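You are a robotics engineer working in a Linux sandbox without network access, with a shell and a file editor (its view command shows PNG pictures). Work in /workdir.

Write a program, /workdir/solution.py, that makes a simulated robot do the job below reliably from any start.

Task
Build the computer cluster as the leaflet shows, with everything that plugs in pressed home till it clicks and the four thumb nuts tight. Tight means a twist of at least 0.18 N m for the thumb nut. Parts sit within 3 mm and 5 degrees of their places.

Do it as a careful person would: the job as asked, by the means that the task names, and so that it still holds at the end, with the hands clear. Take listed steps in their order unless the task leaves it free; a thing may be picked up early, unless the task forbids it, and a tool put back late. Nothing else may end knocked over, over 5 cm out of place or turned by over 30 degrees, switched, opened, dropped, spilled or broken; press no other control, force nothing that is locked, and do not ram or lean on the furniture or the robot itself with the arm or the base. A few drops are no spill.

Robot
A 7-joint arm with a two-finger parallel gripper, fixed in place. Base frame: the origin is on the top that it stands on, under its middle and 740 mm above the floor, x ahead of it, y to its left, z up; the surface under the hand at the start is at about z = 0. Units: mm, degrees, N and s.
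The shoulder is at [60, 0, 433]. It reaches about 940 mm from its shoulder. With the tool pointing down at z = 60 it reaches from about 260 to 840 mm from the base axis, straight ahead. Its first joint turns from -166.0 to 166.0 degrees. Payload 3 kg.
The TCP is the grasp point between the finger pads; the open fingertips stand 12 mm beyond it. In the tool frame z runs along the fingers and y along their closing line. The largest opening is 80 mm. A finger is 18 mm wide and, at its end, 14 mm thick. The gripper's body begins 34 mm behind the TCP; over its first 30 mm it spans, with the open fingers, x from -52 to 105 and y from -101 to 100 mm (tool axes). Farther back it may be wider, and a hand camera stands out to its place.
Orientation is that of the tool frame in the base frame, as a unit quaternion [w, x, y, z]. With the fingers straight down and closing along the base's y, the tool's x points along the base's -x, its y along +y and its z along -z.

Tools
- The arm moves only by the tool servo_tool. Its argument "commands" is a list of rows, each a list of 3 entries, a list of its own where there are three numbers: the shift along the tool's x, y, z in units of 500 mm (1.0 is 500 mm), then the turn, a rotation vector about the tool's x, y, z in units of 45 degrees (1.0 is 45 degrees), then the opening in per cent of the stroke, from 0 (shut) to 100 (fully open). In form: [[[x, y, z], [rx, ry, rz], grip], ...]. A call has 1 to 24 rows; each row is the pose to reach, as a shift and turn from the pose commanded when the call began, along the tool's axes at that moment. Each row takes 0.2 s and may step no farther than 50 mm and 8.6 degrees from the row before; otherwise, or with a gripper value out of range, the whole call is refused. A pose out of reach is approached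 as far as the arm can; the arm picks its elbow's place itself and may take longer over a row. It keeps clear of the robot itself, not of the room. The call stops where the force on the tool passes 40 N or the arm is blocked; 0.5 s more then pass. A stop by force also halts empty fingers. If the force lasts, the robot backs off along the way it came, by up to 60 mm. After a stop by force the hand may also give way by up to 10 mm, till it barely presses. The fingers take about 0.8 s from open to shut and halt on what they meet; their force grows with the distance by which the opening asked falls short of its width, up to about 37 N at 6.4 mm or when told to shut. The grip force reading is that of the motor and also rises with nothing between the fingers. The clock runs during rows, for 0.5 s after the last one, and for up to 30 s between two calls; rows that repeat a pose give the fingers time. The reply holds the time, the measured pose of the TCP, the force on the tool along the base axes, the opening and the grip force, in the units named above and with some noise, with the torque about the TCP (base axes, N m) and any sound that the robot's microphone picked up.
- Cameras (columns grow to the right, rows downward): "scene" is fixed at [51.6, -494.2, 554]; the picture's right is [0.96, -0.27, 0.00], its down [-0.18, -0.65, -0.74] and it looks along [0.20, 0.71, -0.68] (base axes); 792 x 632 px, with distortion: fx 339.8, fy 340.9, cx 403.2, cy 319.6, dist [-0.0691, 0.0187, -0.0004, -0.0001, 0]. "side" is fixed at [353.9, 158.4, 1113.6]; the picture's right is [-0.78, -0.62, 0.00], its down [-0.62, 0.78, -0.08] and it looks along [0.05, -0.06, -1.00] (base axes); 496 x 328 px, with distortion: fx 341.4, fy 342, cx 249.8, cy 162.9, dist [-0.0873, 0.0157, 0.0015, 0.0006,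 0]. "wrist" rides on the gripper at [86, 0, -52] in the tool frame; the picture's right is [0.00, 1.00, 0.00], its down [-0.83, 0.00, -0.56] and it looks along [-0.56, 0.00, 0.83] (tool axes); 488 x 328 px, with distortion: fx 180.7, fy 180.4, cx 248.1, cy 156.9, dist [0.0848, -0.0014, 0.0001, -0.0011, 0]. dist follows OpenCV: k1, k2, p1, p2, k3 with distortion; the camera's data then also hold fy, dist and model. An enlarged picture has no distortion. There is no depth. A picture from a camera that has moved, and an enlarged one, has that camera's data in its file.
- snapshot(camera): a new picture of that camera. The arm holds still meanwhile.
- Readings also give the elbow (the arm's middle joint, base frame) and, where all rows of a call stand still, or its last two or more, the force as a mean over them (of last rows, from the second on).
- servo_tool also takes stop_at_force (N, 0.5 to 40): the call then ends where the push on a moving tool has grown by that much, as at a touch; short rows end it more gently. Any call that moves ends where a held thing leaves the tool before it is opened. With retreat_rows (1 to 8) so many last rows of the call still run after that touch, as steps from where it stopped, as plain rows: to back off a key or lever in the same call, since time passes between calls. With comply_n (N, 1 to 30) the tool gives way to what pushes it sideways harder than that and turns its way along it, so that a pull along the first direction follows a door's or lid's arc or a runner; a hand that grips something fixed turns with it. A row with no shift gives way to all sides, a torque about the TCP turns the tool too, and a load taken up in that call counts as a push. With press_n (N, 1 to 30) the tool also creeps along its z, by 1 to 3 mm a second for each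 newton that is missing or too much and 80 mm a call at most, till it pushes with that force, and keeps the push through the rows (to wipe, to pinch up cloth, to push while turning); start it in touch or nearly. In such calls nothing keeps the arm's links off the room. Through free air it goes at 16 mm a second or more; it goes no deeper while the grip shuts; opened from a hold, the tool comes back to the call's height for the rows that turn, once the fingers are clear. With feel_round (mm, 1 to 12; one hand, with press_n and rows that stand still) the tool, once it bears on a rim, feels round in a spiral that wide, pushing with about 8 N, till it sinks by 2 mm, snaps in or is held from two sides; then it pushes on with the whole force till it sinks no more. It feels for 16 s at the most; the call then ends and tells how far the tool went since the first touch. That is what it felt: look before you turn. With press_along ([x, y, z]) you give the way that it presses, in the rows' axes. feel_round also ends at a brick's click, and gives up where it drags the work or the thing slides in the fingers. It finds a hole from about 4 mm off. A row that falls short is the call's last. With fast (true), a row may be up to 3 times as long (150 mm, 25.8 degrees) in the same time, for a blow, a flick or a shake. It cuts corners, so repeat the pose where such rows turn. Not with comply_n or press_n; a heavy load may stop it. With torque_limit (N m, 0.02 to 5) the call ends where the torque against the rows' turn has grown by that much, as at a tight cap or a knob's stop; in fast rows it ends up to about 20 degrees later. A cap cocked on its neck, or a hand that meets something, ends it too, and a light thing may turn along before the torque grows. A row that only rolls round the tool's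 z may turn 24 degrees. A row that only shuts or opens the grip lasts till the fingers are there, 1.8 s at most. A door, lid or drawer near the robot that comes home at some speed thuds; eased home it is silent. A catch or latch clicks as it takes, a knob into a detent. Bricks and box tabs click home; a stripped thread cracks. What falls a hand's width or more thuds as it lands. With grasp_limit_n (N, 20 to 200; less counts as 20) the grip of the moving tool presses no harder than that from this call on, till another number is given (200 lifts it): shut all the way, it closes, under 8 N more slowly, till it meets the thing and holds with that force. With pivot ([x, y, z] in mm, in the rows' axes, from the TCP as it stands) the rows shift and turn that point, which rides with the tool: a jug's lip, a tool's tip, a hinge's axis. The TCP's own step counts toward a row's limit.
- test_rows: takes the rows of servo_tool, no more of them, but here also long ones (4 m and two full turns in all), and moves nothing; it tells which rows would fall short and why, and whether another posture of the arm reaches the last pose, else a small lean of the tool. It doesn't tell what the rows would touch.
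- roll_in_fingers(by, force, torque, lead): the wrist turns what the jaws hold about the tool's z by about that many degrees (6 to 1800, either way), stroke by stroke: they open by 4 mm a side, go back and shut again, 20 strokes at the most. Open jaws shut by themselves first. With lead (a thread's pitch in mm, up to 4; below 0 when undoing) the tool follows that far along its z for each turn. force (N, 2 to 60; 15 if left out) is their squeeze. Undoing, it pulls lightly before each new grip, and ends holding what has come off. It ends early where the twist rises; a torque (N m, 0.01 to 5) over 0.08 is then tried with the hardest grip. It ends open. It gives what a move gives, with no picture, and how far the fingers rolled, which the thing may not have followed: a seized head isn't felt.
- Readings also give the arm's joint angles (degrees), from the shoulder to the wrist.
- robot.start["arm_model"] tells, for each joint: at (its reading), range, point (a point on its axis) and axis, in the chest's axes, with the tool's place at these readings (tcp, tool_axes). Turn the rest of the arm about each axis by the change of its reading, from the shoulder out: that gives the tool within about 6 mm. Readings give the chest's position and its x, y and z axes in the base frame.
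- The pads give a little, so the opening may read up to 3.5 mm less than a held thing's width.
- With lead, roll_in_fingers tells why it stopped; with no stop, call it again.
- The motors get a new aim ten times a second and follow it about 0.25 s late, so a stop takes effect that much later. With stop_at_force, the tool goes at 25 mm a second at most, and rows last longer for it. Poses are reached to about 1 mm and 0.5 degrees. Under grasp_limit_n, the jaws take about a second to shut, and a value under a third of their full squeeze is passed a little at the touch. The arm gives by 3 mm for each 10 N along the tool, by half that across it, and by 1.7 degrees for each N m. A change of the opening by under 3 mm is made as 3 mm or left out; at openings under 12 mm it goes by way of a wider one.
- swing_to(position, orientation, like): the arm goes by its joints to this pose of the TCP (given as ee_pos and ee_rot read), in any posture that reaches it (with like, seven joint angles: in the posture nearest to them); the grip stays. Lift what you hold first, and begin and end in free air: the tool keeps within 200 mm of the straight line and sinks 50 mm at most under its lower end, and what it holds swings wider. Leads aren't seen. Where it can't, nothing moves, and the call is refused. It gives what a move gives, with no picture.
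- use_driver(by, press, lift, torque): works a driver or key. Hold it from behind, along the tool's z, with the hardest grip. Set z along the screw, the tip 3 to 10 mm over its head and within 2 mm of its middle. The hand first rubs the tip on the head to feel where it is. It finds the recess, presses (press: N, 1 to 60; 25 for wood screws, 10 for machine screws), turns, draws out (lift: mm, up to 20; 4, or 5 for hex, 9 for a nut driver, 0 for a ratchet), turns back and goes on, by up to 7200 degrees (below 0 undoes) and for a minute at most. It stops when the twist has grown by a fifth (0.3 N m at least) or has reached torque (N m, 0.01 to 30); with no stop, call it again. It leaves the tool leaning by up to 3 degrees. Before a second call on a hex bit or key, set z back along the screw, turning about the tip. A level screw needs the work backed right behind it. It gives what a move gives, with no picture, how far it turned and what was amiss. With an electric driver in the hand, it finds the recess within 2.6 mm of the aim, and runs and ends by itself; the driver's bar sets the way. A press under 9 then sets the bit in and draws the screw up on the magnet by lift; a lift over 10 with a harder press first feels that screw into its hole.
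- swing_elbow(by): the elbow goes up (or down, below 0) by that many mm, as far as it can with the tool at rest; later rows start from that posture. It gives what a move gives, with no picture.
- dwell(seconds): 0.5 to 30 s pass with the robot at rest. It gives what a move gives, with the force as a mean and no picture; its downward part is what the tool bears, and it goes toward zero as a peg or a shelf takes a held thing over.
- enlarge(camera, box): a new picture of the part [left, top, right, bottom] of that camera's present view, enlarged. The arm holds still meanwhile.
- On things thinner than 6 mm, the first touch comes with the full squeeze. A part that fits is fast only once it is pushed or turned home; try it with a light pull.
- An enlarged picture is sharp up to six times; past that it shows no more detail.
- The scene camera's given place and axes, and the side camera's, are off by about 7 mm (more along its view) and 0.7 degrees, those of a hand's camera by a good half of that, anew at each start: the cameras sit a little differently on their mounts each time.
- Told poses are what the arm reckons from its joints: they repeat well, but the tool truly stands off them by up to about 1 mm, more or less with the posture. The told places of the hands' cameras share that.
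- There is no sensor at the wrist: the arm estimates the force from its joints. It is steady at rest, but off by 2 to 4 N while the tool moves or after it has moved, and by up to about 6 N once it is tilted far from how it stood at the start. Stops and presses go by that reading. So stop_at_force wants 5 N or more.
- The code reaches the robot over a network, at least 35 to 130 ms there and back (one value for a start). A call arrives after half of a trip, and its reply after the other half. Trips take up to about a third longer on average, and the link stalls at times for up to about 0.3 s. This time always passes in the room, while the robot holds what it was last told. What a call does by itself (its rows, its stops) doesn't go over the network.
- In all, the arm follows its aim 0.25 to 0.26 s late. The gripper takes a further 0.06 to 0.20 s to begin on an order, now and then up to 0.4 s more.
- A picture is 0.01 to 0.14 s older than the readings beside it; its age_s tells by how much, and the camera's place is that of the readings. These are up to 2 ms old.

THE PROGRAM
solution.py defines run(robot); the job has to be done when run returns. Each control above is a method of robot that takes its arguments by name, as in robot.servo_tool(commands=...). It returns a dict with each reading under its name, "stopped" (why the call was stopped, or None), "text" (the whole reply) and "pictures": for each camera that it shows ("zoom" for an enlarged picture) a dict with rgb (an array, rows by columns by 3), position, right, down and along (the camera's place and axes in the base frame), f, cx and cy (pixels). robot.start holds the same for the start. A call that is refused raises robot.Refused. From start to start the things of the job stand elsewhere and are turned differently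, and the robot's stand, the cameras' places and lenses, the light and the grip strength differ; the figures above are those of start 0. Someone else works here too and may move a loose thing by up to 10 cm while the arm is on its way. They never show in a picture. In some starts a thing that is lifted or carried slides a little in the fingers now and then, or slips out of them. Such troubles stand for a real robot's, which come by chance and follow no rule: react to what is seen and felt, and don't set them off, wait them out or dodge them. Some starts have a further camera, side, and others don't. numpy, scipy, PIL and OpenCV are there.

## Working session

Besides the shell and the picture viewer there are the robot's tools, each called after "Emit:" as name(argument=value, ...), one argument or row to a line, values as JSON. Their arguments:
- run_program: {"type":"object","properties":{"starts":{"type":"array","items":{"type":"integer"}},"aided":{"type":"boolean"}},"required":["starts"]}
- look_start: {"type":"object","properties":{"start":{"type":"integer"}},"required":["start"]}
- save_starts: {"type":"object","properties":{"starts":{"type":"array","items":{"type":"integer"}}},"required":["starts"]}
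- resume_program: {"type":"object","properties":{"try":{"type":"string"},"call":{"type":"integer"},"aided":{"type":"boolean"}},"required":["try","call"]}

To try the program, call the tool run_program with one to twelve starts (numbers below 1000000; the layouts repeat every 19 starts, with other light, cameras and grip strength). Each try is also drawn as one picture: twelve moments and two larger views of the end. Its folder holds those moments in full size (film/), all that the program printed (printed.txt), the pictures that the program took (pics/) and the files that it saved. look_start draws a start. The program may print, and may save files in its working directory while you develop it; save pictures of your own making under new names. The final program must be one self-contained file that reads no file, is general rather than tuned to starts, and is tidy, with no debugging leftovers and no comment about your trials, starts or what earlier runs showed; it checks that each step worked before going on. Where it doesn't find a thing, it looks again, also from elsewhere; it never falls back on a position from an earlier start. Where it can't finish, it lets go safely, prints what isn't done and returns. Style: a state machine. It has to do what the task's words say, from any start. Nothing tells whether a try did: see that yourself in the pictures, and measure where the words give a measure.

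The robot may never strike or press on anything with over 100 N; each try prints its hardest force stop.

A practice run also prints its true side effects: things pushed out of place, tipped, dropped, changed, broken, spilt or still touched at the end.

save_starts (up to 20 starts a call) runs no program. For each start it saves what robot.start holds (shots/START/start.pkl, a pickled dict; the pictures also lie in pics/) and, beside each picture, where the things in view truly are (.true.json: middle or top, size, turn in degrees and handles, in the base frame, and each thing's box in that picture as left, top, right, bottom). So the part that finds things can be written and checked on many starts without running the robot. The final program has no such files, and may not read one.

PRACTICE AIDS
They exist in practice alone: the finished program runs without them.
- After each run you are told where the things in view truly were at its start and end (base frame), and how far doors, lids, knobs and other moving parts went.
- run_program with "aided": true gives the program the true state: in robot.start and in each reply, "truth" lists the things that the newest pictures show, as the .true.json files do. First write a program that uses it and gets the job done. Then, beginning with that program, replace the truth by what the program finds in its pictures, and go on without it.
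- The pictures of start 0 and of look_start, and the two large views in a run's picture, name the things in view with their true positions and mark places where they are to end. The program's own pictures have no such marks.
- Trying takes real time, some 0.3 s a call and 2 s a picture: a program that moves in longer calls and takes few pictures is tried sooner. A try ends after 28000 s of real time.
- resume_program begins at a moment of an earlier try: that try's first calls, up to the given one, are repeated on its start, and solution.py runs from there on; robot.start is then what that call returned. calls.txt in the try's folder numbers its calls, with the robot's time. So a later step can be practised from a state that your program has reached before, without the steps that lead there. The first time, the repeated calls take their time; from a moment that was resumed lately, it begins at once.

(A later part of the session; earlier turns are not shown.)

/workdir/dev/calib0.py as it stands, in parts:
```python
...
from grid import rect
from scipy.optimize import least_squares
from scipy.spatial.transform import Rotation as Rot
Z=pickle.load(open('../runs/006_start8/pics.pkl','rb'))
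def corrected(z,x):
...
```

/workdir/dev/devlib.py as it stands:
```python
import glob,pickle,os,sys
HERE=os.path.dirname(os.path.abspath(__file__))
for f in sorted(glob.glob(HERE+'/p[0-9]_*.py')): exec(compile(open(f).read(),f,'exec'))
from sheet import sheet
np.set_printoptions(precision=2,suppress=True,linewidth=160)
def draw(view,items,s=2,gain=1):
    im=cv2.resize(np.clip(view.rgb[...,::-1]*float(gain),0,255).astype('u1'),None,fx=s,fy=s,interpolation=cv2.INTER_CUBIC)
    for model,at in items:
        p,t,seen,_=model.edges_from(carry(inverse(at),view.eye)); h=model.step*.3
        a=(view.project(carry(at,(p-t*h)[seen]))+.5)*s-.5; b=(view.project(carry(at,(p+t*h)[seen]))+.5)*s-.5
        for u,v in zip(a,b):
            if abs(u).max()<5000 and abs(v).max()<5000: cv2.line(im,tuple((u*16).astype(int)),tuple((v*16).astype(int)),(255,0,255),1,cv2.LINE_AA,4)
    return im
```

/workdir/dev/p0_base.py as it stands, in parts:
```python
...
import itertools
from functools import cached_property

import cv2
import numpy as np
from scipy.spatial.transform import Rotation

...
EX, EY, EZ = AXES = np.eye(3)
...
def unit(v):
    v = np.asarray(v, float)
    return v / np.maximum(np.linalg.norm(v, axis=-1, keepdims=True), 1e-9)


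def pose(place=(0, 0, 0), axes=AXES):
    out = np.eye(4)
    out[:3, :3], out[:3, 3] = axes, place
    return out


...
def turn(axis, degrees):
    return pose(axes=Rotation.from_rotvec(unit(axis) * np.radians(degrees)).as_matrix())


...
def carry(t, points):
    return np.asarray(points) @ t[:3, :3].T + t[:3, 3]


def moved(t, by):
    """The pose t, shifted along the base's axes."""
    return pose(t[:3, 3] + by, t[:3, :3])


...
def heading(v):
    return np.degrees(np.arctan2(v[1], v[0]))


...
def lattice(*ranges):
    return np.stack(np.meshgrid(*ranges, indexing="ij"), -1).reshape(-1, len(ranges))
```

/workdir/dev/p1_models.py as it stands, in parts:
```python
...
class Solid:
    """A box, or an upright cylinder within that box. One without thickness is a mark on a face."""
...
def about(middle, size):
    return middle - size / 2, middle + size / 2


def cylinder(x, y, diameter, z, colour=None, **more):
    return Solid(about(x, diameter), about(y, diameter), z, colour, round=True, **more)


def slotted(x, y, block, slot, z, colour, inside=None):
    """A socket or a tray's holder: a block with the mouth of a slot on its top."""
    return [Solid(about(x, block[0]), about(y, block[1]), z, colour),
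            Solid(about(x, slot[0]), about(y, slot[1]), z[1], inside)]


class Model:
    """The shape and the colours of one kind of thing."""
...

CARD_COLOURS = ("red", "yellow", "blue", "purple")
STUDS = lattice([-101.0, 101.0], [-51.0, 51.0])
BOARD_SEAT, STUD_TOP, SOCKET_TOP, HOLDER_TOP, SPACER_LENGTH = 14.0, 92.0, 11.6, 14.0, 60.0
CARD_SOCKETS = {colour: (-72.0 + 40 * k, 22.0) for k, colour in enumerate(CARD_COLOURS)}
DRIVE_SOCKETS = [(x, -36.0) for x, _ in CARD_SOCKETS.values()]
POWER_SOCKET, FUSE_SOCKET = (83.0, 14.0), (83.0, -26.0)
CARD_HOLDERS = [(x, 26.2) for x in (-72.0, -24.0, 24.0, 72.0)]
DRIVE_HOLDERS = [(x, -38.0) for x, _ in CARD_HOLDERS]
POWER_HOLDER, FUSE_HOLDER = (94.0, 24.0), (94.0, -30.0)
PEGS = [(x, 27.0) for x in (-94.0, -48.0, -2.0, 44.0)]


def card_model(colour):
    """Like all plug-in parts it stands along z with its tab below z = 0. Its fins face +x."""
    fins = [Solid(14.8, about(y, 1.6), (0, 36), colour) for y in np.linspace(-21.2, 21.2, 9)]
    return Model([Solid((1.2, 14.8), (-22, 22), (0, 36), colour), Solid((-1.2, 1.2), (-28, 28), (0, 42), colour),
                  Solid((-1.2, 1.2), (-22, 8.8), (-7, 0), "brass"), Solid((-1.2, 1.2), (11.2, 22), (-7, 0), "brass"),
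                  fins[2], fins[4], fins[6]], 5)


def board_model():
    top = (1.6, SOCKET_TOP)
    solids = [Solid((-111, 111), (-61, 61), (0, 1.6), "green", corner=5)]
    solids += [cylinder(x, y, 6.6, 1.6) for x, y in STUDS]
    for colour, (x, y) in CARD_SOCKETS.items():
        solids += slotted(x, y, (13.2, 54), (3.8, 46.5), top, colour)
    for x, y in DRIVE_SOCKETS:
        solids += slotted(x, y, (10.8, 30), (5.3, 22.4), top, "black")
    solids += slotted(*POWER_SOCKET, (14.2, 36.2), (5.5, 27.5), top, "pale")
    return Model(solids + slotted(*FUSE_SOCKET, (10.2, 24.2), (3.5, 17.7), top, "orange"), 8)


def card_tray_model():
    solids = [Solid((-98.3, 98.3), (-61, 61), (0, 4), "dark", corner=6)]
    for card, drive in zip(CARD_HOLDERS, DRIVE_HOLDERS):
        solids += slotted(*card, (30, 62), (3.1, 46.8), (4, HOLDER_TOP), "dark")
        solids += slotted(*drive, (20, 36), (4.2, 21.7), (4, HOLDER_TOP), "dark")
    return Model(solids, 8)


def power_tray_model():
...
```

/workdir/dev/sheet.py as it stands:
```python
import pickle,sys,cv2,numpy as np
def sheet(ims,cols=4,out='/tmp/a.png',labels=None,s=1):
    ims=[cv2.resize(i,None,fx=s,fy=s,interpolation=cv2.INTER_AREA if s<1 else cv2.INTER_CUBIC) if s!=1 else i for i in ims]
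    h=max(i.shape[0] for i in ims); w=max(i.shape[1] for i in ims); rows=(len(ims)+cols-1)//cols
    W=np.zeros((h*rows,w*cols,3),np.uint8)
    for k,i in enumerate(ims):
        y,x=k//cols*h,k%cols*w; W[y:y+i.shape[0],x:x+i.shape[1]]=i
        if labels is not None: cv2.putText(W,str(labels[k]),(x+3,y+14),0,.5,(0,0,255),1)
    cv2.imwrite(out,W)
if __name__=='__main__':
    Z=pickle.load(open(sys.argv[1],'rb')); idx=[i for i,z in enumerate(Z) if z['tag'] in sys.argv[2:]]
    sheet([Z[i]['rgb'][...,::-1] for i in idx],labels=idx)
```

```bash
cd /workdir/dev; python3 - <<'E'
import cv2,glob
from sheet import sheet
ims=[]
for s in range(19):
    f=glob.glob(f'../shots/{s}/pics/*wrist.png')[0]; ims.append(cv2.imread(f))
sheet(ims,4,labels=list(range(19)))
import pickle
for s in range(19):
    d=pickle.load(open(f'../shots/{s}/start.pkl','rb')); print(s,d['ee_pos'],d['joint angles'],list(d['pictures']),d['pictures']['scene']['position'].round())
E
```

```text
0 [451.9, -253.9, 333.0] [-32.7, -5.7, -0.2, 141.2, 0.0, 44.5, -32.8] ['scene', 'wrist', 'side'] [  52. -494.  554.]
1 [475.1, 97.1, 280.1] [10.3, -5.6, 2.8, 150.7, 0.5, 34.8, 12.7] ['scene', 'wrist', 'side'] [220. 497. 706.]
2 [500.1, -28.0, 240.6] [-9.9, 2.5, 6.2, 148.9, -0.7, 28.5, -3.4] ['scene', 'wrist', 'side'] [401. 645. 547.]
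3 [325.8, 359.5, 266.7] [53.3, -0.5, 0.2, 147.3, 0.0, 33.2, 53.5] ['scene', 'wrist', 'side'] [399. 647. 552.]
4 [184.4, 448.9, 245.3] [74.5, 5.2, 0.0, 144.1, 0.0, 30.7, 74.5] ['scene', 'wrist', 'side'] [399. 498. 712.]
5 [517.0, -168.8, 246.9] [-31.7, 8.0, 11.1, 140.0, -2.9, 32.3, -18.3] ['scene', 'wrist', 'side'] [ 401. -495.  557.]
6 [485.2, 12.5, 314.6] [0.8, -10.4, 0.8, 149.6, 0.2, 40.7, 1.5] ['scene', 'wrist', 'side'] [ 52. 496. 707.]
7 [475.4, -96.3, 306.8] [21.2, -11.1, -35.1, 149.6, -9.9, 39.9, -5.7] ['scene', 'wrist', 'side'] [ 222. -496.  547.]
8 [486.0, 277.6, 303.6] [32.9, 3.9, 0.3, 134.5, 0.0, 41.6, 33.2] ['scene', 'wrist', 'side'] [221. 494. 548.]
9 [485.1, -14.1, 261.8] [40.4, -4.1, -43.1, 151.4, -5.1, 31.6, 1.7] ['scene', 'wrist', 'side'] [220. 496. 706.]
10 [481.7, -57.4, 286.9] [22.8, -7.7, -31.4, 150.7, -6.9, 36.2, -2.9] ['scene', 'wrist', 'side'] [ 221. -495.  554.]
11 [345.9, 340.7, 246.8] [49.7, 2.1, 0.3, 148.1, 0.0, 29.8, 50.0] ['scene', 'wrist', 'side'] [ 401. -493.  549.]
12 [483.1, -46.0, 299.4] [10.6, -8.7, -17.2, 150.2, -4.2, 38.2, -3.2] ['scene', 'wrist', 'side'] [ 398. -645.  707.]
13 [186.7, 352.6, 341.8] [69.0, -22.9, 1.3, 156.9, 0.7, 46.0, 69.7] ['scene', 'wrist', 'side'] [ 397. -496.  707.]
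14 [485.0, 9.2, 302.2] [0.7, -8.8, 0.5, 150.2, 0.1, 38.6, 1.1] ['scene', 'wrist', 'side'] [400. 646. 707.]
15 [489.7, 271.4, 309.7] [31.4, 3.2, 0.9, 134.3, -0.1, 42.5, 32.4] ['scene', 'wrist', 'side'] [  51. -644.  714.]
16 [460.5, 152.1, 241.1] [20.4, 0.8, 0.4, 151.1, 0.0, 28.1, 20.8] ['scene', 'wrist', 'side'] [ 224. -494.  555.]
17 [446.2, 54.1, 311.6] [4.9, -16.1, 3.2, 156.1, 1.4, 40.0, 6.9] ['scene', 'wrist', 'side'] [219. 646. 707.]
18 [493.6, 107.5, 296.8] [12.2, -4.7, 1.7, 146.5, 0.2, 38.1, 13.8] ['scene', 'wrist', 'side'] [ 220. -495.  707.]
```

View /tmp/a.png

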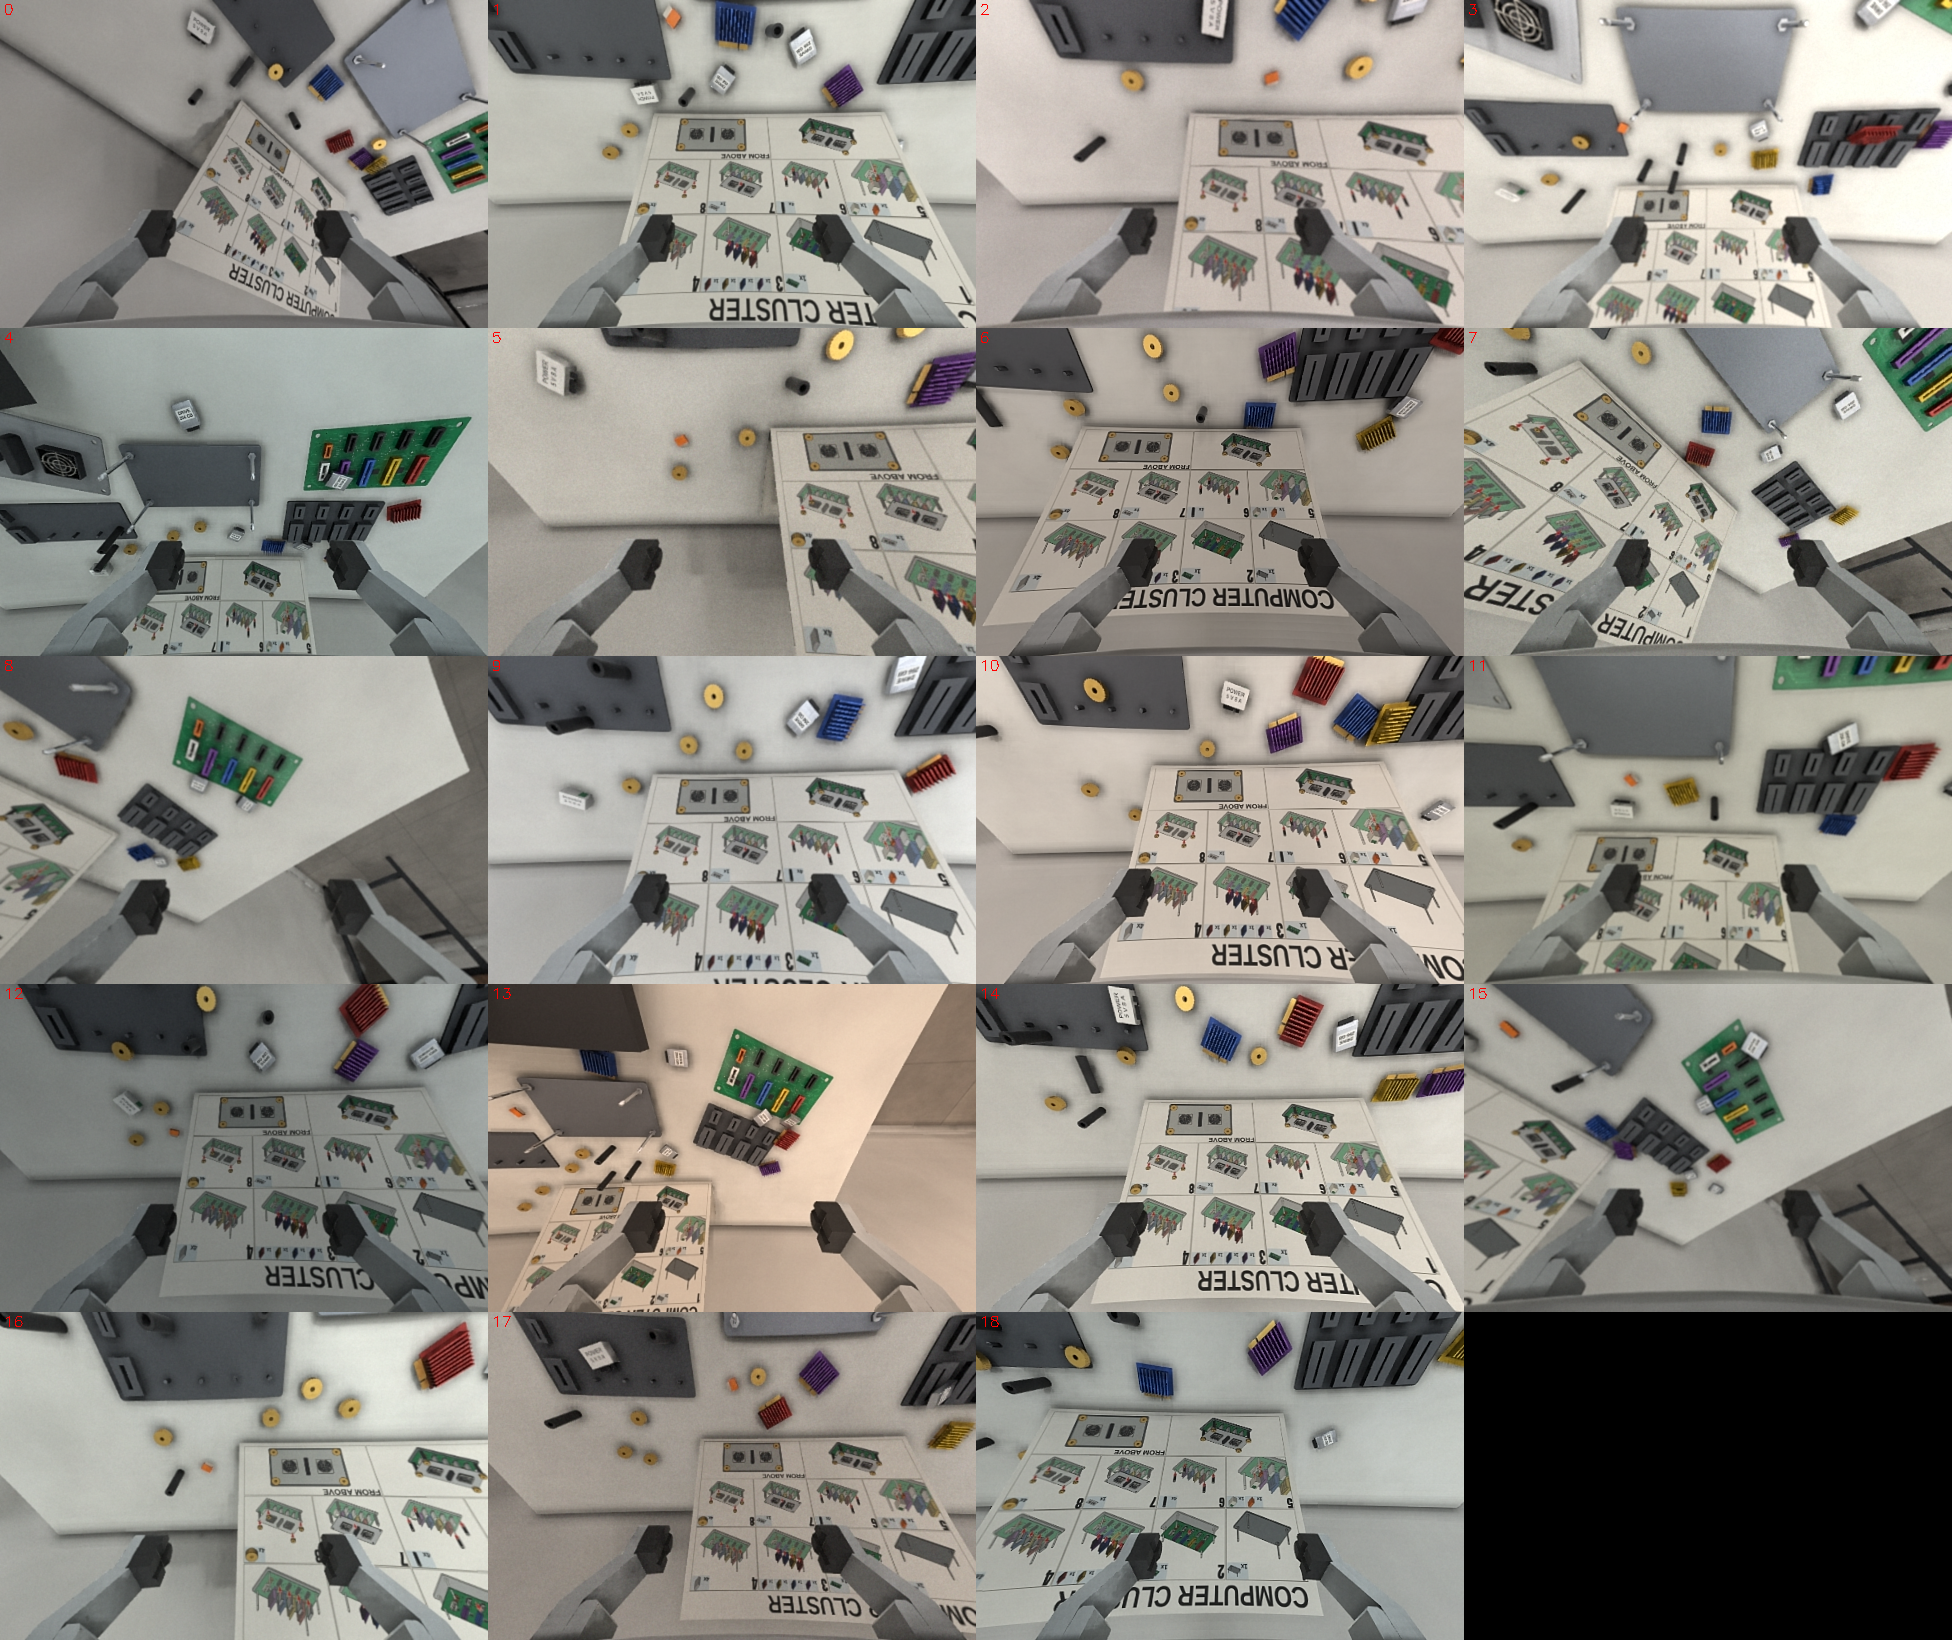

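```bash
cd /workdir/dev; python3 - <<'E'
import pickle,numpy as np
for s in (0,9,13):
    d=pickle.load(open(f'../shots/{s}/start.pkl','rb'))
    print({k:v for k,v in d.items() if k not in('pictures','text','truth')})
    w=d['pictures']['wrist']; print({k:v for k,v in w.items() if k!='rgb'})
E
cat ../runs/006_start9/printed.txt | grep -v '^move\|^zoom\|^snap' | cut -c1-600 | tail -32; cat ../runs/006_start9/calls.txt | tail -42 | cut -c1-110
```

```text
{'stopped': None, 'time': 0.0, 'ee_pos': [451.9, -253.9, 333.0], 'ee_rot': [0.0, 0.0, 1.0, 0.0], 'force': [0.0, 0.0, 0.0], 'torque': [0.0, 0.0, 0.0], 'grip_width': 79.9, 'gripper_force': 0.1, 'joint angles': [-32.7, -5.7, -0.2, 141.2, 0.0, 44.5, -32.8], 'elbow': [102.0, -28.2, 756.0], 'chest position': [-0.0, 0.1, 433.0], 'chest axes': [[1.0, -0.0002, 0.0], [0.0002, 1.0, 0.0], [0.0, 0.0, 1.0]], 'arm_model': {'at': [-32.66, -5.73, -0.25, 141.17, -0.05, 44.52, -32.84], 'range': [[-164.0, 164.0], [-99.0, 99.0], [-164.0, 164.0], [6.0, 174.0], [-164.0, 164.0], [-33.0, 179.0], [-209.0, 119.0]], 'point': [[60.0, 0.0, 0.0], [60.0, 0.0, 0.0], [33.5, 17.0, 314.5], [102.4, -27.6, 322.7], [378.0, -205.8, 107.0], [378.0, -205.8, 107.0], [451.9, -253.7, 0.0]], 'axis': [[0.0, 0.0, 1.0], [0.5397, 0.8418, 0.0], [-0.084, 0.0539, 0.995], [0.5434, 0.8395, 0.0004], [0.5892, -0.381, -0.7125], [0.5429, 0.8398, -0.0002], [0.0005, -0.0005, -1.0]], 'slides': [False, False, False, False, False, False, False], 'tcp': [452.0, -253.7, -100.0], 'tool_axes': [[-1.0, 0.0006, -0.0005], [0.0006, 1.0, -0.0005], [0.0005, -0.0005, -1.0]]}}
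{'position': array([ 365. , -253.9,  384.9]), 'right': array([ 6.e-04,  1.e+00, -7.e-04]), 'down': array([ 8.270e-01, -1.000e-04,  5.623e-01]), 'along': array([ 0.5623, -0.001 , -0.827 ]), 'f': 180.7, 'cx': 248.1, 'cy': 156.9, 'fy': 180.4, 'dist': array([ 0.0848, -0.0014,  0.0001, -0.0011,  0.    ]), 'model': 'radial', 'age_s': 0.037}
{'stopped': None, 'time': 0.0, 'ee_pos': [485.1, -14.1, 261.8], 'ee_rot': [0.0, 0.0, 1.0, 0.001], 'force': [0.0, 0.0, 0.0], 'torque': [0.0, 0.0, 0.0], 'grip_width': 80.0, 'gripper_force': 0.0, 'joint angles': [40.4, -4.1, -43.1, 151.4, -5.1, 31.6, 1.7], 'elbow': [125.0, -17.9, 753.0], 'chest position': [0.0, 0.2, 433.0], 'chest axes': [[1.0, 0.0, 0.0], [0.0, 1.0, 0.0], [0.0, 0.0, 1.0]], 'arm_model': {'at': [40.44, -4.05, -43.11, 151.4, -5.15, 31.62, 1.75], 'range': [[-164.0, 164.0], [-99.0, 99.0], [-164.0, 164.0], [6.0, 174.0], [-164.0, 164.0], [-33.0, 179.0], [-209.0, 119.0]], 'point': [[60.0, 0.0, 0.0], [60.0, 0.0, 0.0], [43.0, -14.5, 315.2], [125.3, -18.4, 319.5], [396.9, -17.0, 35.8], [396.9, -17.0, 35.8], [484.9, -14.1, -71.1]], 'axis': [[0.0, 0.0, 1.0], [-0.6486, 0.7611, 0.0], [-0.0538, -0.0458, 0.9975], [0.0453, 0.9978, 0.0483], [0.5246, 0.0174, -0.8511], [-0.0312, 0.9995, 0.0012], [0.0007, 0.0012, -1.0]], 'slides': [False, False, False, False, False, False, False], 'tcp': [485.0, -14.0, -171.1], 'tool_axes': [[-1.0, -0.0007, -0.0007], [-0.0007, 1.0, 0.0012], [0.0007, 0.0012, -1.0]]}}
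{'position': array([398.7, -13.9, 313.5]), 'right': array([-0.    ,  1.    ,  0.0018]), 'down': array([ 0.8267, -0.001 ,  0.5626]), 'along': array([ 0.5626,  0.0015, -0.8267]), 'f': 180.7, 'cx': 248.1, 'cy': 156.9, 'fy': 180.4, 'dist': array([ 0.0848, -0.0014,  0.0001, -0.0011,  0.    ]), 'model': 'radial', 'age_s': 0.025}
{'stopped': None, 'time': 0.0, 'ee_pos': [186.7, 352.6, 341.8], 'ee_rot': [0.0, -0.001, 1.0, 0.0], 'force': [0.0, 0.0, 0.0], 'torque': [0.0, 0.0, 0.0], 'grip_width': 80.0, 'gripper_force': 0.0, 'joint angles': [69.0, -22.9, 1.3, 156.9, 0.7, 46.0, 69.7], 'elbow': [41.1, -43.0, 756.0], 'chest position': [-0.0, -0.1, 433.1], 'chest axes': [[1.0, 0.0004, 0.0], [-0.0004, 1.0, 0.0], [0.0, 0.0, 1.0]], 'arm_model': {'at': [69.0, -22.91, 1.28, 156.9, 0.7, 45.97, 69.65], 'range': [[-164.0, 164.0], [-99.0, 99.0], [-164.0, 164.0], [6.0, 174.0], [-164.0, 164.0], [-33.0, 179.0], [-209.0, 119.0]], 'point': [[60.0, 0.0, 0.0], [60.0, 0.0, 0.0], [15.9, -114.8, 291.1], [41.4, -43.2, 323.2], [156.3, 269.9, 115.8], [156.3, 269.9, 115.8], [186.8, 352.5, 8.8]], 'axis': [[0.0, 0.0, 1.0], [-0.9336, 0.3584, 0.0], [-0.1395, -0.3633, 0.9212], [-0.9407, 0.3392, -0.0087], [0.2497, 0.6746, -0.6947], [-0.9378, 0.3471, 0.0001], [0.0001, 0.0005, -1.0]], 'slides': [False, False, False, False, False, False, False], 'tcp': [186.8, 352.5, -91.2], 'tool_axes': [[-1.0, -0.0006, -0.0001], [-0.0006, 1.0, 0.0005], [0.0001, 0.0005, -1.0]]}}
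{'position': array([100.8, 352.1, 393.7]), 'right': array([ 1.e-04,  1.e+00, -9.e-04]), 'down': array([8.274e-01, 4.000e-04, 5.617e-01]), 'along': array([ 5.617e-01, -8.000e-04, -8.274e-01]), 'f': 180.7, 'cx': 248.1, 'cy': 156.9, 'fy': 180.4, 'dist': array([ 0.0848, -0.0014,  0.0001, -0.0011,  0.    ]), 'model': 'radial', 'age_s': 0.103}
grip_width: 80.0
gripper_force: 0.0
joint angles: [49.7, 13.9, -29.6, 164.5, -116.2, -7.6, 37.1]
elbow: [185.0, 85.0, 723.1]
chest position: [0.0, 0.2, 433.0]
chest axes: [[1.0, 0.0, 0.0], [0.0, 1.0, 0.0], [0.0, 0.0, 1.0]]
want [260, 35, 140] 90 [  12.06684072   13.54635637  -16.5059762   162.12988688 -141.694208
   -6.17207817   47.85343638]
1.5s time: 20.7
ee_pos: [260.3, 34.7, 140.1]
ee_rot: [0.001, 0.708, -0.706, 0.001]
force: [-0.4, 0.3, 1.4]
torque: [0.1, 0.17, -0.03]
grip_width: 80.0
gripper_force: 0.1
joint angles: [13.1, 13.2, -18.8, 163.1, -136.9, -6.0, 41.7]
elbow: [210.1, 8.0, 723.1]
chest position: [0.0, 0.2, 433.0]
chest axes: [[1.0, 0.0, 0.0], [0.0, 1.0, 0.0], [0.0, 0.0, 1.0]]
want [260, 35, 140] 170 [  12.08123715   13.55055402  -16.51854002  162.12258863 -141.68882223
   -6.17775869  -32.14924901]
1.6s time: 26.6
ee_pos: [260.1, 35.3, 140.0]
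ee_rot: [-0.001, 0.996, -0.088, -0.001]
force: [0.5, -0.4, 0.0]
torque: [0.21, -0.05, -0.02]
grip_width: 80.0
gripper_force: 0.2
joint angles: [11.7, 13.5, -16.6, 162.4, -140.1, -6.2, -34.2]
elbow: [212.1, 6.9, 722.1]
chest position: [0.0, 0.2, 433.0]
chest axes: [[1.0, 0.0, 0.0], [0.0, 1.0, 0.0], [0.0, 0.0, 1.0]]
1 1.0 s servo_tool
2 1.0 s test_rows
3 1.1 s test_rows
4 1.1 s test_rows
5 1.2 s test_rows
6 1.2 s test_rows
7 1.3 s test_rows
8 1.3 s test_rows
9 1.4 s test_rows
10 1.4 s test_rows
11 1.5 s test_rows
12 1.5 s test_rows
13 1.6 s test_rows
14 5.5 s swing_to
15 6.2 s servo_tool
16 7.3 s servo_tool
17 8.1 s servo_tool
18 8.1 s snapshot
19 9.9 s swing_to
20 10.8 s servo_tool
21 12.0 s servo_tool
22 12.7 s servo_tool
23 12.8 s snapshot
24 14.7 s swing_to
25 15.6 s servo_tool
26 17.2 s servo_tool
27 17.9 s servo_tool
28 18.0 s snapshot
29 20.7 s swing_to
30 21.4 s servo_tool
31 22.7 s servo_tool
32 23.4 s servo_tool
33 23.5 s snapshot
34 26.6 s swing_to
35 27.4 s servo_tool
36 28.6 s servo_tool
37 29.3 s servo_tool
38 29.4 s snapshot
39 31.4 s servo_tool
40 32.8 s servo_tool
```

```bash
cd /workdir/dev; python3 - <<'E'
s=open('p0_base.py').read()
s=s.replace("from functools import cached_property\n","from functools import cached_property, lru_cache\n").replace("from scipy.spatial.transform import Rotation","from scipy.optimize import least_squares\nfrom scipy.spatial import ConvexHull\nfrom scipy.spatial.transform import Rotation")
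open('p0_base.py','w').write(s)
s=open('p1_models.py').read()
a=s.index('CARD_COLOURS = (')
s=s[:a]+'''CARD_COLOURS = ("red", "yellow", "blue", "purple")
STUDS = lattice([-101.0, 101.0], [-51.0, 51.0])
BOARD_SEAT, STUD_TOP, BOARD_TOP, SOCKET_TOP, HOLDER_TOP, DECK_TOP = 16.0, 90.0, 1.6, 11.6, 14.0, 3.0
CARD_SOCKETS = {colour: (-72.0 + 40 * k, 22.0) for k, colour in enumerate(CARD_COLOURS)}
DRIVE_SOCKETS = [(x, -36.0) for x, _ in CARD_SOCKETS.values()]
POWER_SOCKET, FUSE_SOCKET = (83.0, 14.0), (83.0, -26.0)
CARD_HOLDERS = [(x, 26.2) for x in (-72.0, -24.0, 24.0, 72.0)]
DRIVE_HOLDERS = [(x, -38.0) for x, _ in CARD_HOLDERS]
POWER_HOLDER, FUSE_HOLDER = (94.0, 24.0), (94.0, -30.0)


def card_model(colour):
    """Like all plug-in parts it stands along z with its tab below z = 0. Its fins face +x."""
    fins = [Solid(13.4, about(y, 1.9), (0, 36), colour) for y in (-10.6, 0, 10.6)]
    return Model([Solid((1, 13.4), (-22, 22), (0, 36), colour), Solid((-1, 1), (-28, 28), (0, 42), colour),
                  Solid((-1, 1), (-22.3, 8.9), (-7, 0), "brass"), Solid((-1, 1), (11.1, 22.3), (-7, 0), "brass"),
                  Solid((-2.4, -1), (-18, 18), (4, 36), edges=False)] + fins, 5)


def board_model():
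    top = (BOARD_TOP, SOCKET_TOP)
    solids = [Solid((-111, 111), (-61, 61), (0, BOARD_TOP), "green", corner=5)]
    solids += [cylinder(x, y, 6.6, BOARD_TOP) for x, y in STUDS]
    for colour, (x, y) in CARD_SOCKETS.items():
        solids += slotted(x, y, (13.2, 54), (3.8, 46.5), top, colour)
    for x, y in DRIVE_SOCKETS:
        solids += slotted(x, y, (10.8, 30), (5.3, 22.4), top, "black")
    solids += slotted(*POWER_SOCKET, (14.2, 36.2), (5.5, 27.5), top, "pale")
    return Model(solids + slotted(*FUSE_SOCKET, (10.2, 24.2), (3.5, 17.7), top, "orange"), 8)


def card_tray_model():
    solids = [Solid((-98.3, 98.3), (-61, 61), (1.5, 3.5), "dark", corner=6)]
    for card, drive in zip(CARD_HOLDERS, DRIVE_HOLDERS):
        solids += slotted(*card, (30, 62), (3.1, 46.8), (3.5, HOLDER_TOP), "dark")
        solids += slotted(*drive, (20, 36), (4.2, 21.7), (3.5, HOLDER_TOP), "dark")
    return Model(solids, 8)


def power_tray_model():
    solids = [Solid((-116.3, 116.3), (-55.2, 55.2), (1.5, 3.5), "dark", corner=6)]
    solids += slotted(*POWER_HOLDER, (26, 44), (5.4, 27.8), (3.5, HOLDER_TOP), "dark")
    solids += slotted(*FUSE_HOLDER, (14, 26), (2.2, 18), (3.5, HOLDER_TOP), "dark")
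    return Model(solids + [cylinder(x, 28, 5.6, (3.5, 17.5)) for x in (-94, -48, -2, 44)], 6)


def base_model():
    solids = [Solid((-117.6, 117.6), (-67.8, 67.8), (0.5, 9.5), "steel", corner=8)]
    for x, y in STUDS:
        solids += [cylinder(x, y, 12.7, (9.5, BOARD_SEAT)), cylinder(x, y, 5.4, (BOARD_SEAT, 76)),
                   cylinder(x, y, 6, (76, 87.7)), cylinder(x, y, 3.5, (87.7, STUD_TOP))]
    return Model(solids, 6)


def deck_model():
    solids = [Solid((-7, 7), (-32, 32), (DECK_TOP, 23), "black", corner=4),
              Solid((-111, 111), (-61, 61), (0, DECK_TOP), "pale", corner=6)]
    solids += [Solid(about(x, 50), (-25, 25), (DECK_TOP, 13), "grille", corner=4) for x in (-54.5, 54.5)]
    return Model(solids + [cylinder(x, y, 6.6, DECK_TOP) for x, y in STUDS], 8)


MODELS = {
    **{colour: card_model(colour) for colour in CARD_COLOURS},
    "drive": Model([Solid((-4.8, 4.8), (-14.7, 14.7), (0, 36), "pale"), Solid((-1.5, 1.5), (-10, 10), (-6, 0), "black"),
                    Solid(4.8, (-12.2, 12.2), (12, 28.2)), Solid(4.8, (-10, 10), (14.5, 25.5), "print", edges=False)], 3.5),
    "power": Model([Solid((-10, 10), (-19, 19), (0, 26), "pale"), Solid((-2, 2), (-13, 3.8), (-6, 0), "black"),
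                    Solid((-2, 2), (6.2, 13), (-6, 0), "black"), Solid((-5, 5), (4, 14), 26, "green"),
                    Solid(10, (-12, 12), (7, 19), "print", edges=False)], 3.5),
    "fuse": Model([Solid((-3.4, 3.4), (-9.2, 9.2), (0, 13), "orange"), Solid((-0.5, 0.5), (-8.2, 8.2), (-6, 0), "pale")], 2),
    "spacer": Model([cylinder(0, 0, 15, (0, 60), "black")], 4),
    "nut": Model([cylinder(0, 0, 25.4, (5, 16), "brass"), cylinder(0, 0, 14, (0, 5), edges=False),
                  cylinder(0, 0, 6.4, 16)], 4),
    "board": board_model(), "deck": deck_model(), "base": base_model(),
    "card tray": card_tray_model(), "power tray": power_tray_model(),
}


'''
open('p1_models.py','w').write(s)
E
cat > p3_body.py <<'E'
# ----------------------------------------------------------------------------- the robot's body

class Hull:
    """A convex piece of the hand."""

    def __init__(self, corners):
        self.corners = np.array(corners, float)
        planes = np.unique(ConvexHull(self.corners).equations.round(4), axis=0)
        self.normals, self.offsets = planes[:, :3].T, planes[:, 3]

    def distance(self, points):
        return (points @ self.normals + self.offsets).max(-1)

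    def hides(self, points, eye, margin):
        start = points @ self.normals + self.offsets - margin
        fall = start - (eye @ self.normals + self.offsets - margin)
        cross = start / np.where(np.abs(fall) < 1e-6, 1e-6, fall)
        return np.where(fall > 0, cross, 0).max(-1).clip(0) < np.where(fall > 0, 1, cross).min(-1).clip(None, 1)


def prism(outline, half_width):
    """A piece of the hand from its outline in the tool's x and z."""
    return Hull([(x, y, z) for x, z in outline for y in (-half_width, half_width)])


FINGERTIP, PALM = 12.0, -34.0
HAND_BODY = [prism([(-18, -33), (18, -33), (-25, -44), (25, -44), (-33, -104), (33, -104)], 103),
             prism([(-54, -44), (-20, -44), (-54, -104), (-20, -104)], 19),
             prism([(72, -59), (94, -46), (113, -70), (92, -85)], 17),
             prism([(20, -68), (20, -90), (90, -62), (90, -85)], 17)]


class Hand:
    """The hand in the tool's frame, at one opening."""

    def __init__(self, opening):
        outline = [(9, 0, FINGERTIP), (9, 13.5, FINGERTIP), (9, 13.5, -5.5), (10.5, 0, PALM), (10.5, 25, -23), (10.5, 25, PALM)]
        self.fingers = [Hull([(end * x, side * (opening / 2 + y), z) for x, y, z in outline for end in (-1, 1)])
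                        for side in (-1, 1)]
        self.pieces = self.fingers + HAND_BODY
        self.corners = np.vstack([piece.corners for piece in self.pieces])

    def distance(self, points):
        return np.min([piece.distance(points) for piece in self.pieces], axis=0)

    def hides(self, points, eye):
        return np.any([piece.hides(points, eye, 0.8) for piece in self.fingers + HAND_BODY[:1]], axis=0)


@lru_cache(maxsize=None)
def hand_at(opening):
    return Hand(opening)


class Chain:
    """The arm's kinematics. Its methods take many postures at once."""

    # link, joint whose point it is measured from with the arm stretched, offset, radius
    BALLS = [(0, 1, (0, 0, -290), 100), (0, 1, (0, 0, -190), 72), (0, 1, (0, 0, -100), 78), (1, 1, (0, -50, 0), 72),
             (1, 1, (0, 50, 0), 72), (1, 1, (0, 0, 130), 72),
             (2, 3, (0, -45, 0), 66), (2, 3, (0, 45, 0), 66), (3, 3, (-82, 0, 90), 64), (4, 4, (0, 0, -200), 60),
             (4, 4, (0, 45, -110), 55), (4, 4, (0, 65, 0), 60), (5, 4, (0, 0, 0), 55), (5, 4, (-88, 0, -10), 55),
             (6, 4, (-88, 0, 70), 50), (6, 4, (-48, 0, 75), 45)]
    TRUNK = 6

    def __init__(self, start):
        model = start["arm_model"]
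        chest = pose(start["chest position"], np.array(start["chest axes"]).T)
        self.lo, self.hi = np.array(model["range"]).T
        self.points, self.axes = carry(chest, model["point"]), unit(np.array(model["axis"]) @ chest[:3, :3].T)
        back = self.links(-np.array([model["at"]]))[0]
        self.points = np.array([carry(t, point) for t, point in zip(back, self.points)])
        self.axes = np.einsum("jab,jb->ja", back[:, :3, :3], self.axes)
        self.tip = back[-1] @ chest @ pose(model["tcp"], Rotation.from_matrix(np.array(model["tool_axes"]).T).as_matrix())
        self.shoulder = self.points[1]
        self.ball_links = [link for link, *_ in self.BALLS]
        self.ball_places = np.array([np.r_[self.points[joint] + offset, 1] for _, joint, offset, _ in self.BALLS])
        self.radii = np.array([radius for *_, radius in self.BALLS], float)

    def links(self, q):
        cross = np.cross(AXES, self.axes[:, None])
        a = np.radians(q)[..., None, None]
        spin = AXES + np.sin(a) * cross + (1 - np.cos(a)) * (cross @ cross)
        links = np.zeros(q.shape + (4, 4))
        links[..., :3, :3], links[..., 3, 3] = spin, 1
        links[..., :3, 3] = self.points - np.einsum("njab,jb->nja", spin, self.points)
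        for k in range(1, 7):
            links[:, k] = links[:, k - 1] @ links[:, k]
        return links

    def tool(self, q):
        return self.links(np.atleast_2d(q))[:, -1].reshape(np.shape(q)[:-1] + (4, 4)) @ self.tip

    def balls(self, q):
        return np.einsum("nkab,kb->nka", self.links(q)[:, self.ball_links], self.ball_places)[..., :3]

    def margin(self, q):
        """Degrees left to the nearest stop."""
        return np.minimum(q - self.lo, self.hi - q).min(-1)

    def strain(self, q):
        """How awkward a posture is, and the slope of that."""
        low, high = np.exp((self.lo - q) / 10), np.exp((q - self.hi) / 10)
        aside = np.array([0, 0, 1, 0, 0.2, 0, 0]) / 150 ** 2
        straight = 0.5 * np.exp(-(q / 9) ** 2) * (np.arange(7) == 5)
        return (low + high + aside * q ** 2 + straight).sum(-1), (high - low) / 10 + 2 * aside * q - straight * 2 * q / 81

    def solve(self, goals, q, steps, ease=0.0):
        """Moves postures to their goals, the shortest way as the servo does, or with ease away from the stops.

        Gives the postures and which of them got there.
        """
        for step in range(steps + 1):
            links = self.links(q)
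            tool = links[:, -1] @ self.tip
            swivel = Rotation.from_matrix(goals[..., :3, :3] @ tool[:, :3, :3].transpose(0, 2, 1)).as_rotvec()
            error = np.c_[goals[..., :3, 3] - tool[:, :3, 3], 300 * swivel]
            if step == steps:
                return q, np.linalg.norm(error, axis=1) < 1.5
            axes = np.einsum("njab,jb->nja", links[..., :3, :3], self.axes)
            points = np.einsum("njab,jb->nja", links[..., :3, :3], self.points) + links[..., :3, 3]
            slope = np.concatenate([np.cross(axes, tool[:, None, :3, 3] - points), 300 * axes], 2) * np.radians(1)
            drift = np.clip(-ease * self.strain(q)[1], -6, 6) * (step < steps - 4)
            gram = slope.transpose(0, 2, 1) @ slope + 0.01 * np.eye(6)
            rest = error - np.einsum("nj,nja->na", drift, slope)
            change = drift + (slope @ np.linalg.solve(gram, rest[..., None]))[..., 0]
            change *= np.minimum(1, 25 / np.abs(change).max(1, keepdims=True).clip(1e-9))
            q = np.clip(q + change, self.lo, self.hi)

    def postures(self, goals, near):
        """Several tries at a posture for each goal: an array goals x tries x 7, and which are good."""
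        goals = np.array(goals)
        seeds = np.array([near] + [(0, 25, side * 40 * flip, 140, side * (20 + 120 * flip), 25 - 40 * flip, 0)
                                   for side in (-1, 1) for flip in (0, 1)], float)
        q = np.tile(seeds, (len(goals), 1, 1))
        q[:, 1:, 0] = heading((goals[:, :3, 3] - self.shoulder).T)[:, None] - 0.6 * seeds[1:, 2]
        goals, q = np.repeat(goals, len(seeds), 0), q.reshape(-1, 7)
        for _ in range(3):
            own = self.tool(q)[:, :3, :3].transpose(0, 2, 1) @ goals[:, :3, :3]
            roll = np.degrees(np.arctan2(own[:, 1, 0] - own[:, 0, 1], own[:, 0, 0] + own[:, 1, 1]))
            middle = (self.lo[6] + self.hi[6]) / 2
            q[:, 6] = np.clip((q[:, 6] + roll - middle + 180) % 360 - 180 + middle, self.lo[6], self.hi[6])
            q, there = self.solve(goals, q, 10, ease=200)
        return q.reshape(-1, len(seeds), 7), (there & (self.margin(q) > 3)).reshape(-1, len(seeds))


E
cat > /tmp/t.py <<'E'
import sys; sys.path.insert(0,'/workdir/dev')
from devlib import *
import json,time
d=pickle.load(open('/workdir/shots/9/start.pkl','rb')); C=Chain(d)
print(C.points,C.axes,C.tip,C.tool(np.array(d['joint angles'])))
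def down(yaw,tilt=0): return turn(EZ,yaw)@pose(axes=np.diag([-1.,1,-1]))@turn(EY,tilt)
G=[moved(down(y),p) for p in ([235,-70,110],[235,140,110],[260,35,70],[185,90,20],[873,75,15],[500,0,30]) for y in (0,90,180,270)]
t=time.time(); q,ok=C.postures(G,d['joint angles']); print(time.time()-t)
for g,qq,o in zip(G,q,ok):
    st=np.where(o,C.strain(qq)[0],99); print(g[:3,3],round(heading(-g[:3,0])),o.astype(int),qq[st.argmin()].round(),st.min().round(2))
ims=[]
for s in (0,3,8,13):
    d=pickle.load(open(f'/workdir/shots/{s}/start.pkl','rb')); C=Chain(d)
    for cam in ('scene','side'):
        c=d['pictures'][cam]; im=c['rgb'][...,::-1].copy(); A=np.array([c[k] for k in('right','down','along')])
        for b,r in zip(C.balls(np.array([d['joint angles']]))[0],C.radii):
            u=unit(b-c['position']); e1=unit(np.cross(u,EZ+EX*.1)); e2=np.cross(u,e1); a=np.linspace(0,6.283,30)[:,None]
            v=(b+r*(np.cos(a)*e1+np.sin(a)*e2)-c['position'])@A.T
            if v[:,2].min()<30: continue
            x=v[:,:2]/v[:,2:]; r2=(x*x).sum(1,keepdims=True)
            if r2.max()>3: continue
            x=x*(1+c['dist'][0]*r2+c['dist'][1]*r2*r2)*c['f']+[c['cx'],c['cy']]
            cv2.polylines(im,[x.astype('i4')],True,(255,0,255),1)
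        ims.append(im if cam=='scene' else cv2.resize(im,None,fx=1.6,fy=1.6))
sheet(ims,3,s=.8)
E
python3 /tmp/t.py
```

```text
[[  60.      0.2   433.  ]
 [  60.      0.2   433.  ]
 [  59.97    0.19  748.99]
 [ 142.48    0.23  749.03]
 [  60.      0.23 1133.03]
 [  60.      0.23 1133.03]
 [ -27.95    0.26 1240.  ]] [[ 0.  0.  1.]
 [ 0.  1.  0.]
 [-0.  0.  1.]
 [ 0.  1.  0.]
 [ 0.  0.  1.]
 [ 0.  1. -0.]
 [ 0. -0.  1.]] [[   1.      0.      0.    -27.97]
 [  -0.      1.     -0.      0.24]
 [  -0.      0.      1.   1340.  ]
 [   0.      0.      0.      1.  ]] [[ -1.    -0.     0.   485.18]
 [ -0.     1.     0.   -13.9 ]
 [ -0.     0.    -1.   262.21]
 [  0.     0.     0.     1.  ]]
0.028555631637573242
[235. -70. 110.] 0 [0 0 1 0 1] [ -60.   19.   15.  166. -132.    7.   86.] 0.98
[235. -70. 110.] 90 [0 0 1 0 1] [ -50.   19.    9.  164. -138.    4.    6.] 1.04
[235. -70. 110.] 180 [0 0 1 0 1] [ -50.   19.    9.  164. -138.    4.  -84.] 1.04
[235. -70. 110.] -90 [0 0 1 0 1] [  7.  19.  -9. 164. 138.   4. -49.] 1.04
[235. 140. 110.] 0 [0 0 1 0 1] [ 51.  21.   3. 158. 135.  -1. -81.] 0.96
[235. 140. 110.] 90 [0 0 1 0 1] [  25.   21.   -3.  158. -135.   -1.   68.] 0.96
[235. 140. 110.] 180 [0 0 1 0 1] [  26.   21.   -3.  158. -135.   -1.  -22.] 0.96
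[235. 140. 110.] -90 [0 0 1 0 1] [  26.   21.   -3.  158. -135.   -1. -111.] 0.96
[260.  35.  70.] 0 [0 0 0 0 1] [  47.   30.  -16.  159.  137.   12. -104.] 0.58
[260.  35.  70.] 90 [0 0 1 0 1] [ -27.   30.   16.  159. -137.   12.   34.] 0.58
[260.  35.  70.] 180 [0 0 1 0 1] [ -27.   30.   16.  159. -137.   12.  -56.] 0.58
[260.  35.  70.] -90 [0 0 1 0 1] [ 47.  30. -16. 159. 137.  12. -14.] 0.58
[185.  90.  20.] 0 [0 0 1 0 1] [ 79.  44. -17. 159. 151.  24. -86.] 0.73
[185.  90.  20.] 90 [0 0 1 0 1] [  85.   45.  -19.  160.  149.   26. -170.] 0.71
[185.  90.  20.] 180 [0 0 1 0 1] [  -8.   44.   17.  159. -151.   24.  -22.] 0.73
[185.  90.  20.] -90 [0 0 1 0 1] [  -8.   44.   17.  159. -151.   24. -112.] 0.73
[873.  75.  15.] 0 [0 0 0 0 0] [ 7. 94. -7. 22.  8. 64.  4.] 99.0
[873.  75.  15.] 90 [0 0 0 0 0] [  7.  94.  -7.  22.   8.  64. -86.] 99.0
[873.  75.  15.] 180 [0 0 0 0 0] [   7.   94.   -7.   22.    7.   64. -176.] 99.0
[873.  75.  15.] -90 [0 0 0 0 0] [ 7. 94. -8. 22.  9. 64. 94.] 99.0
[500.   0.  30.] 0 [1 1 0 1 1] [ 20.  42.  -9. 134.  58.   7. -45.] 0.32
[500.   0.  30.] 90 [1 1 1 1 0] [  19.   42.   -9.  134.   57.    7. -135.] 0.32
[500.   0.  30.] 180 [1 1 1 1 1] [  -5.   41.    1.  138.  -24.    1. -161.] 0.57
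[500.   0.  30.] -90 [1 1 1 1 1] [ 20.  42.  -9. 134.  58.   8.  45.] 0.32
```

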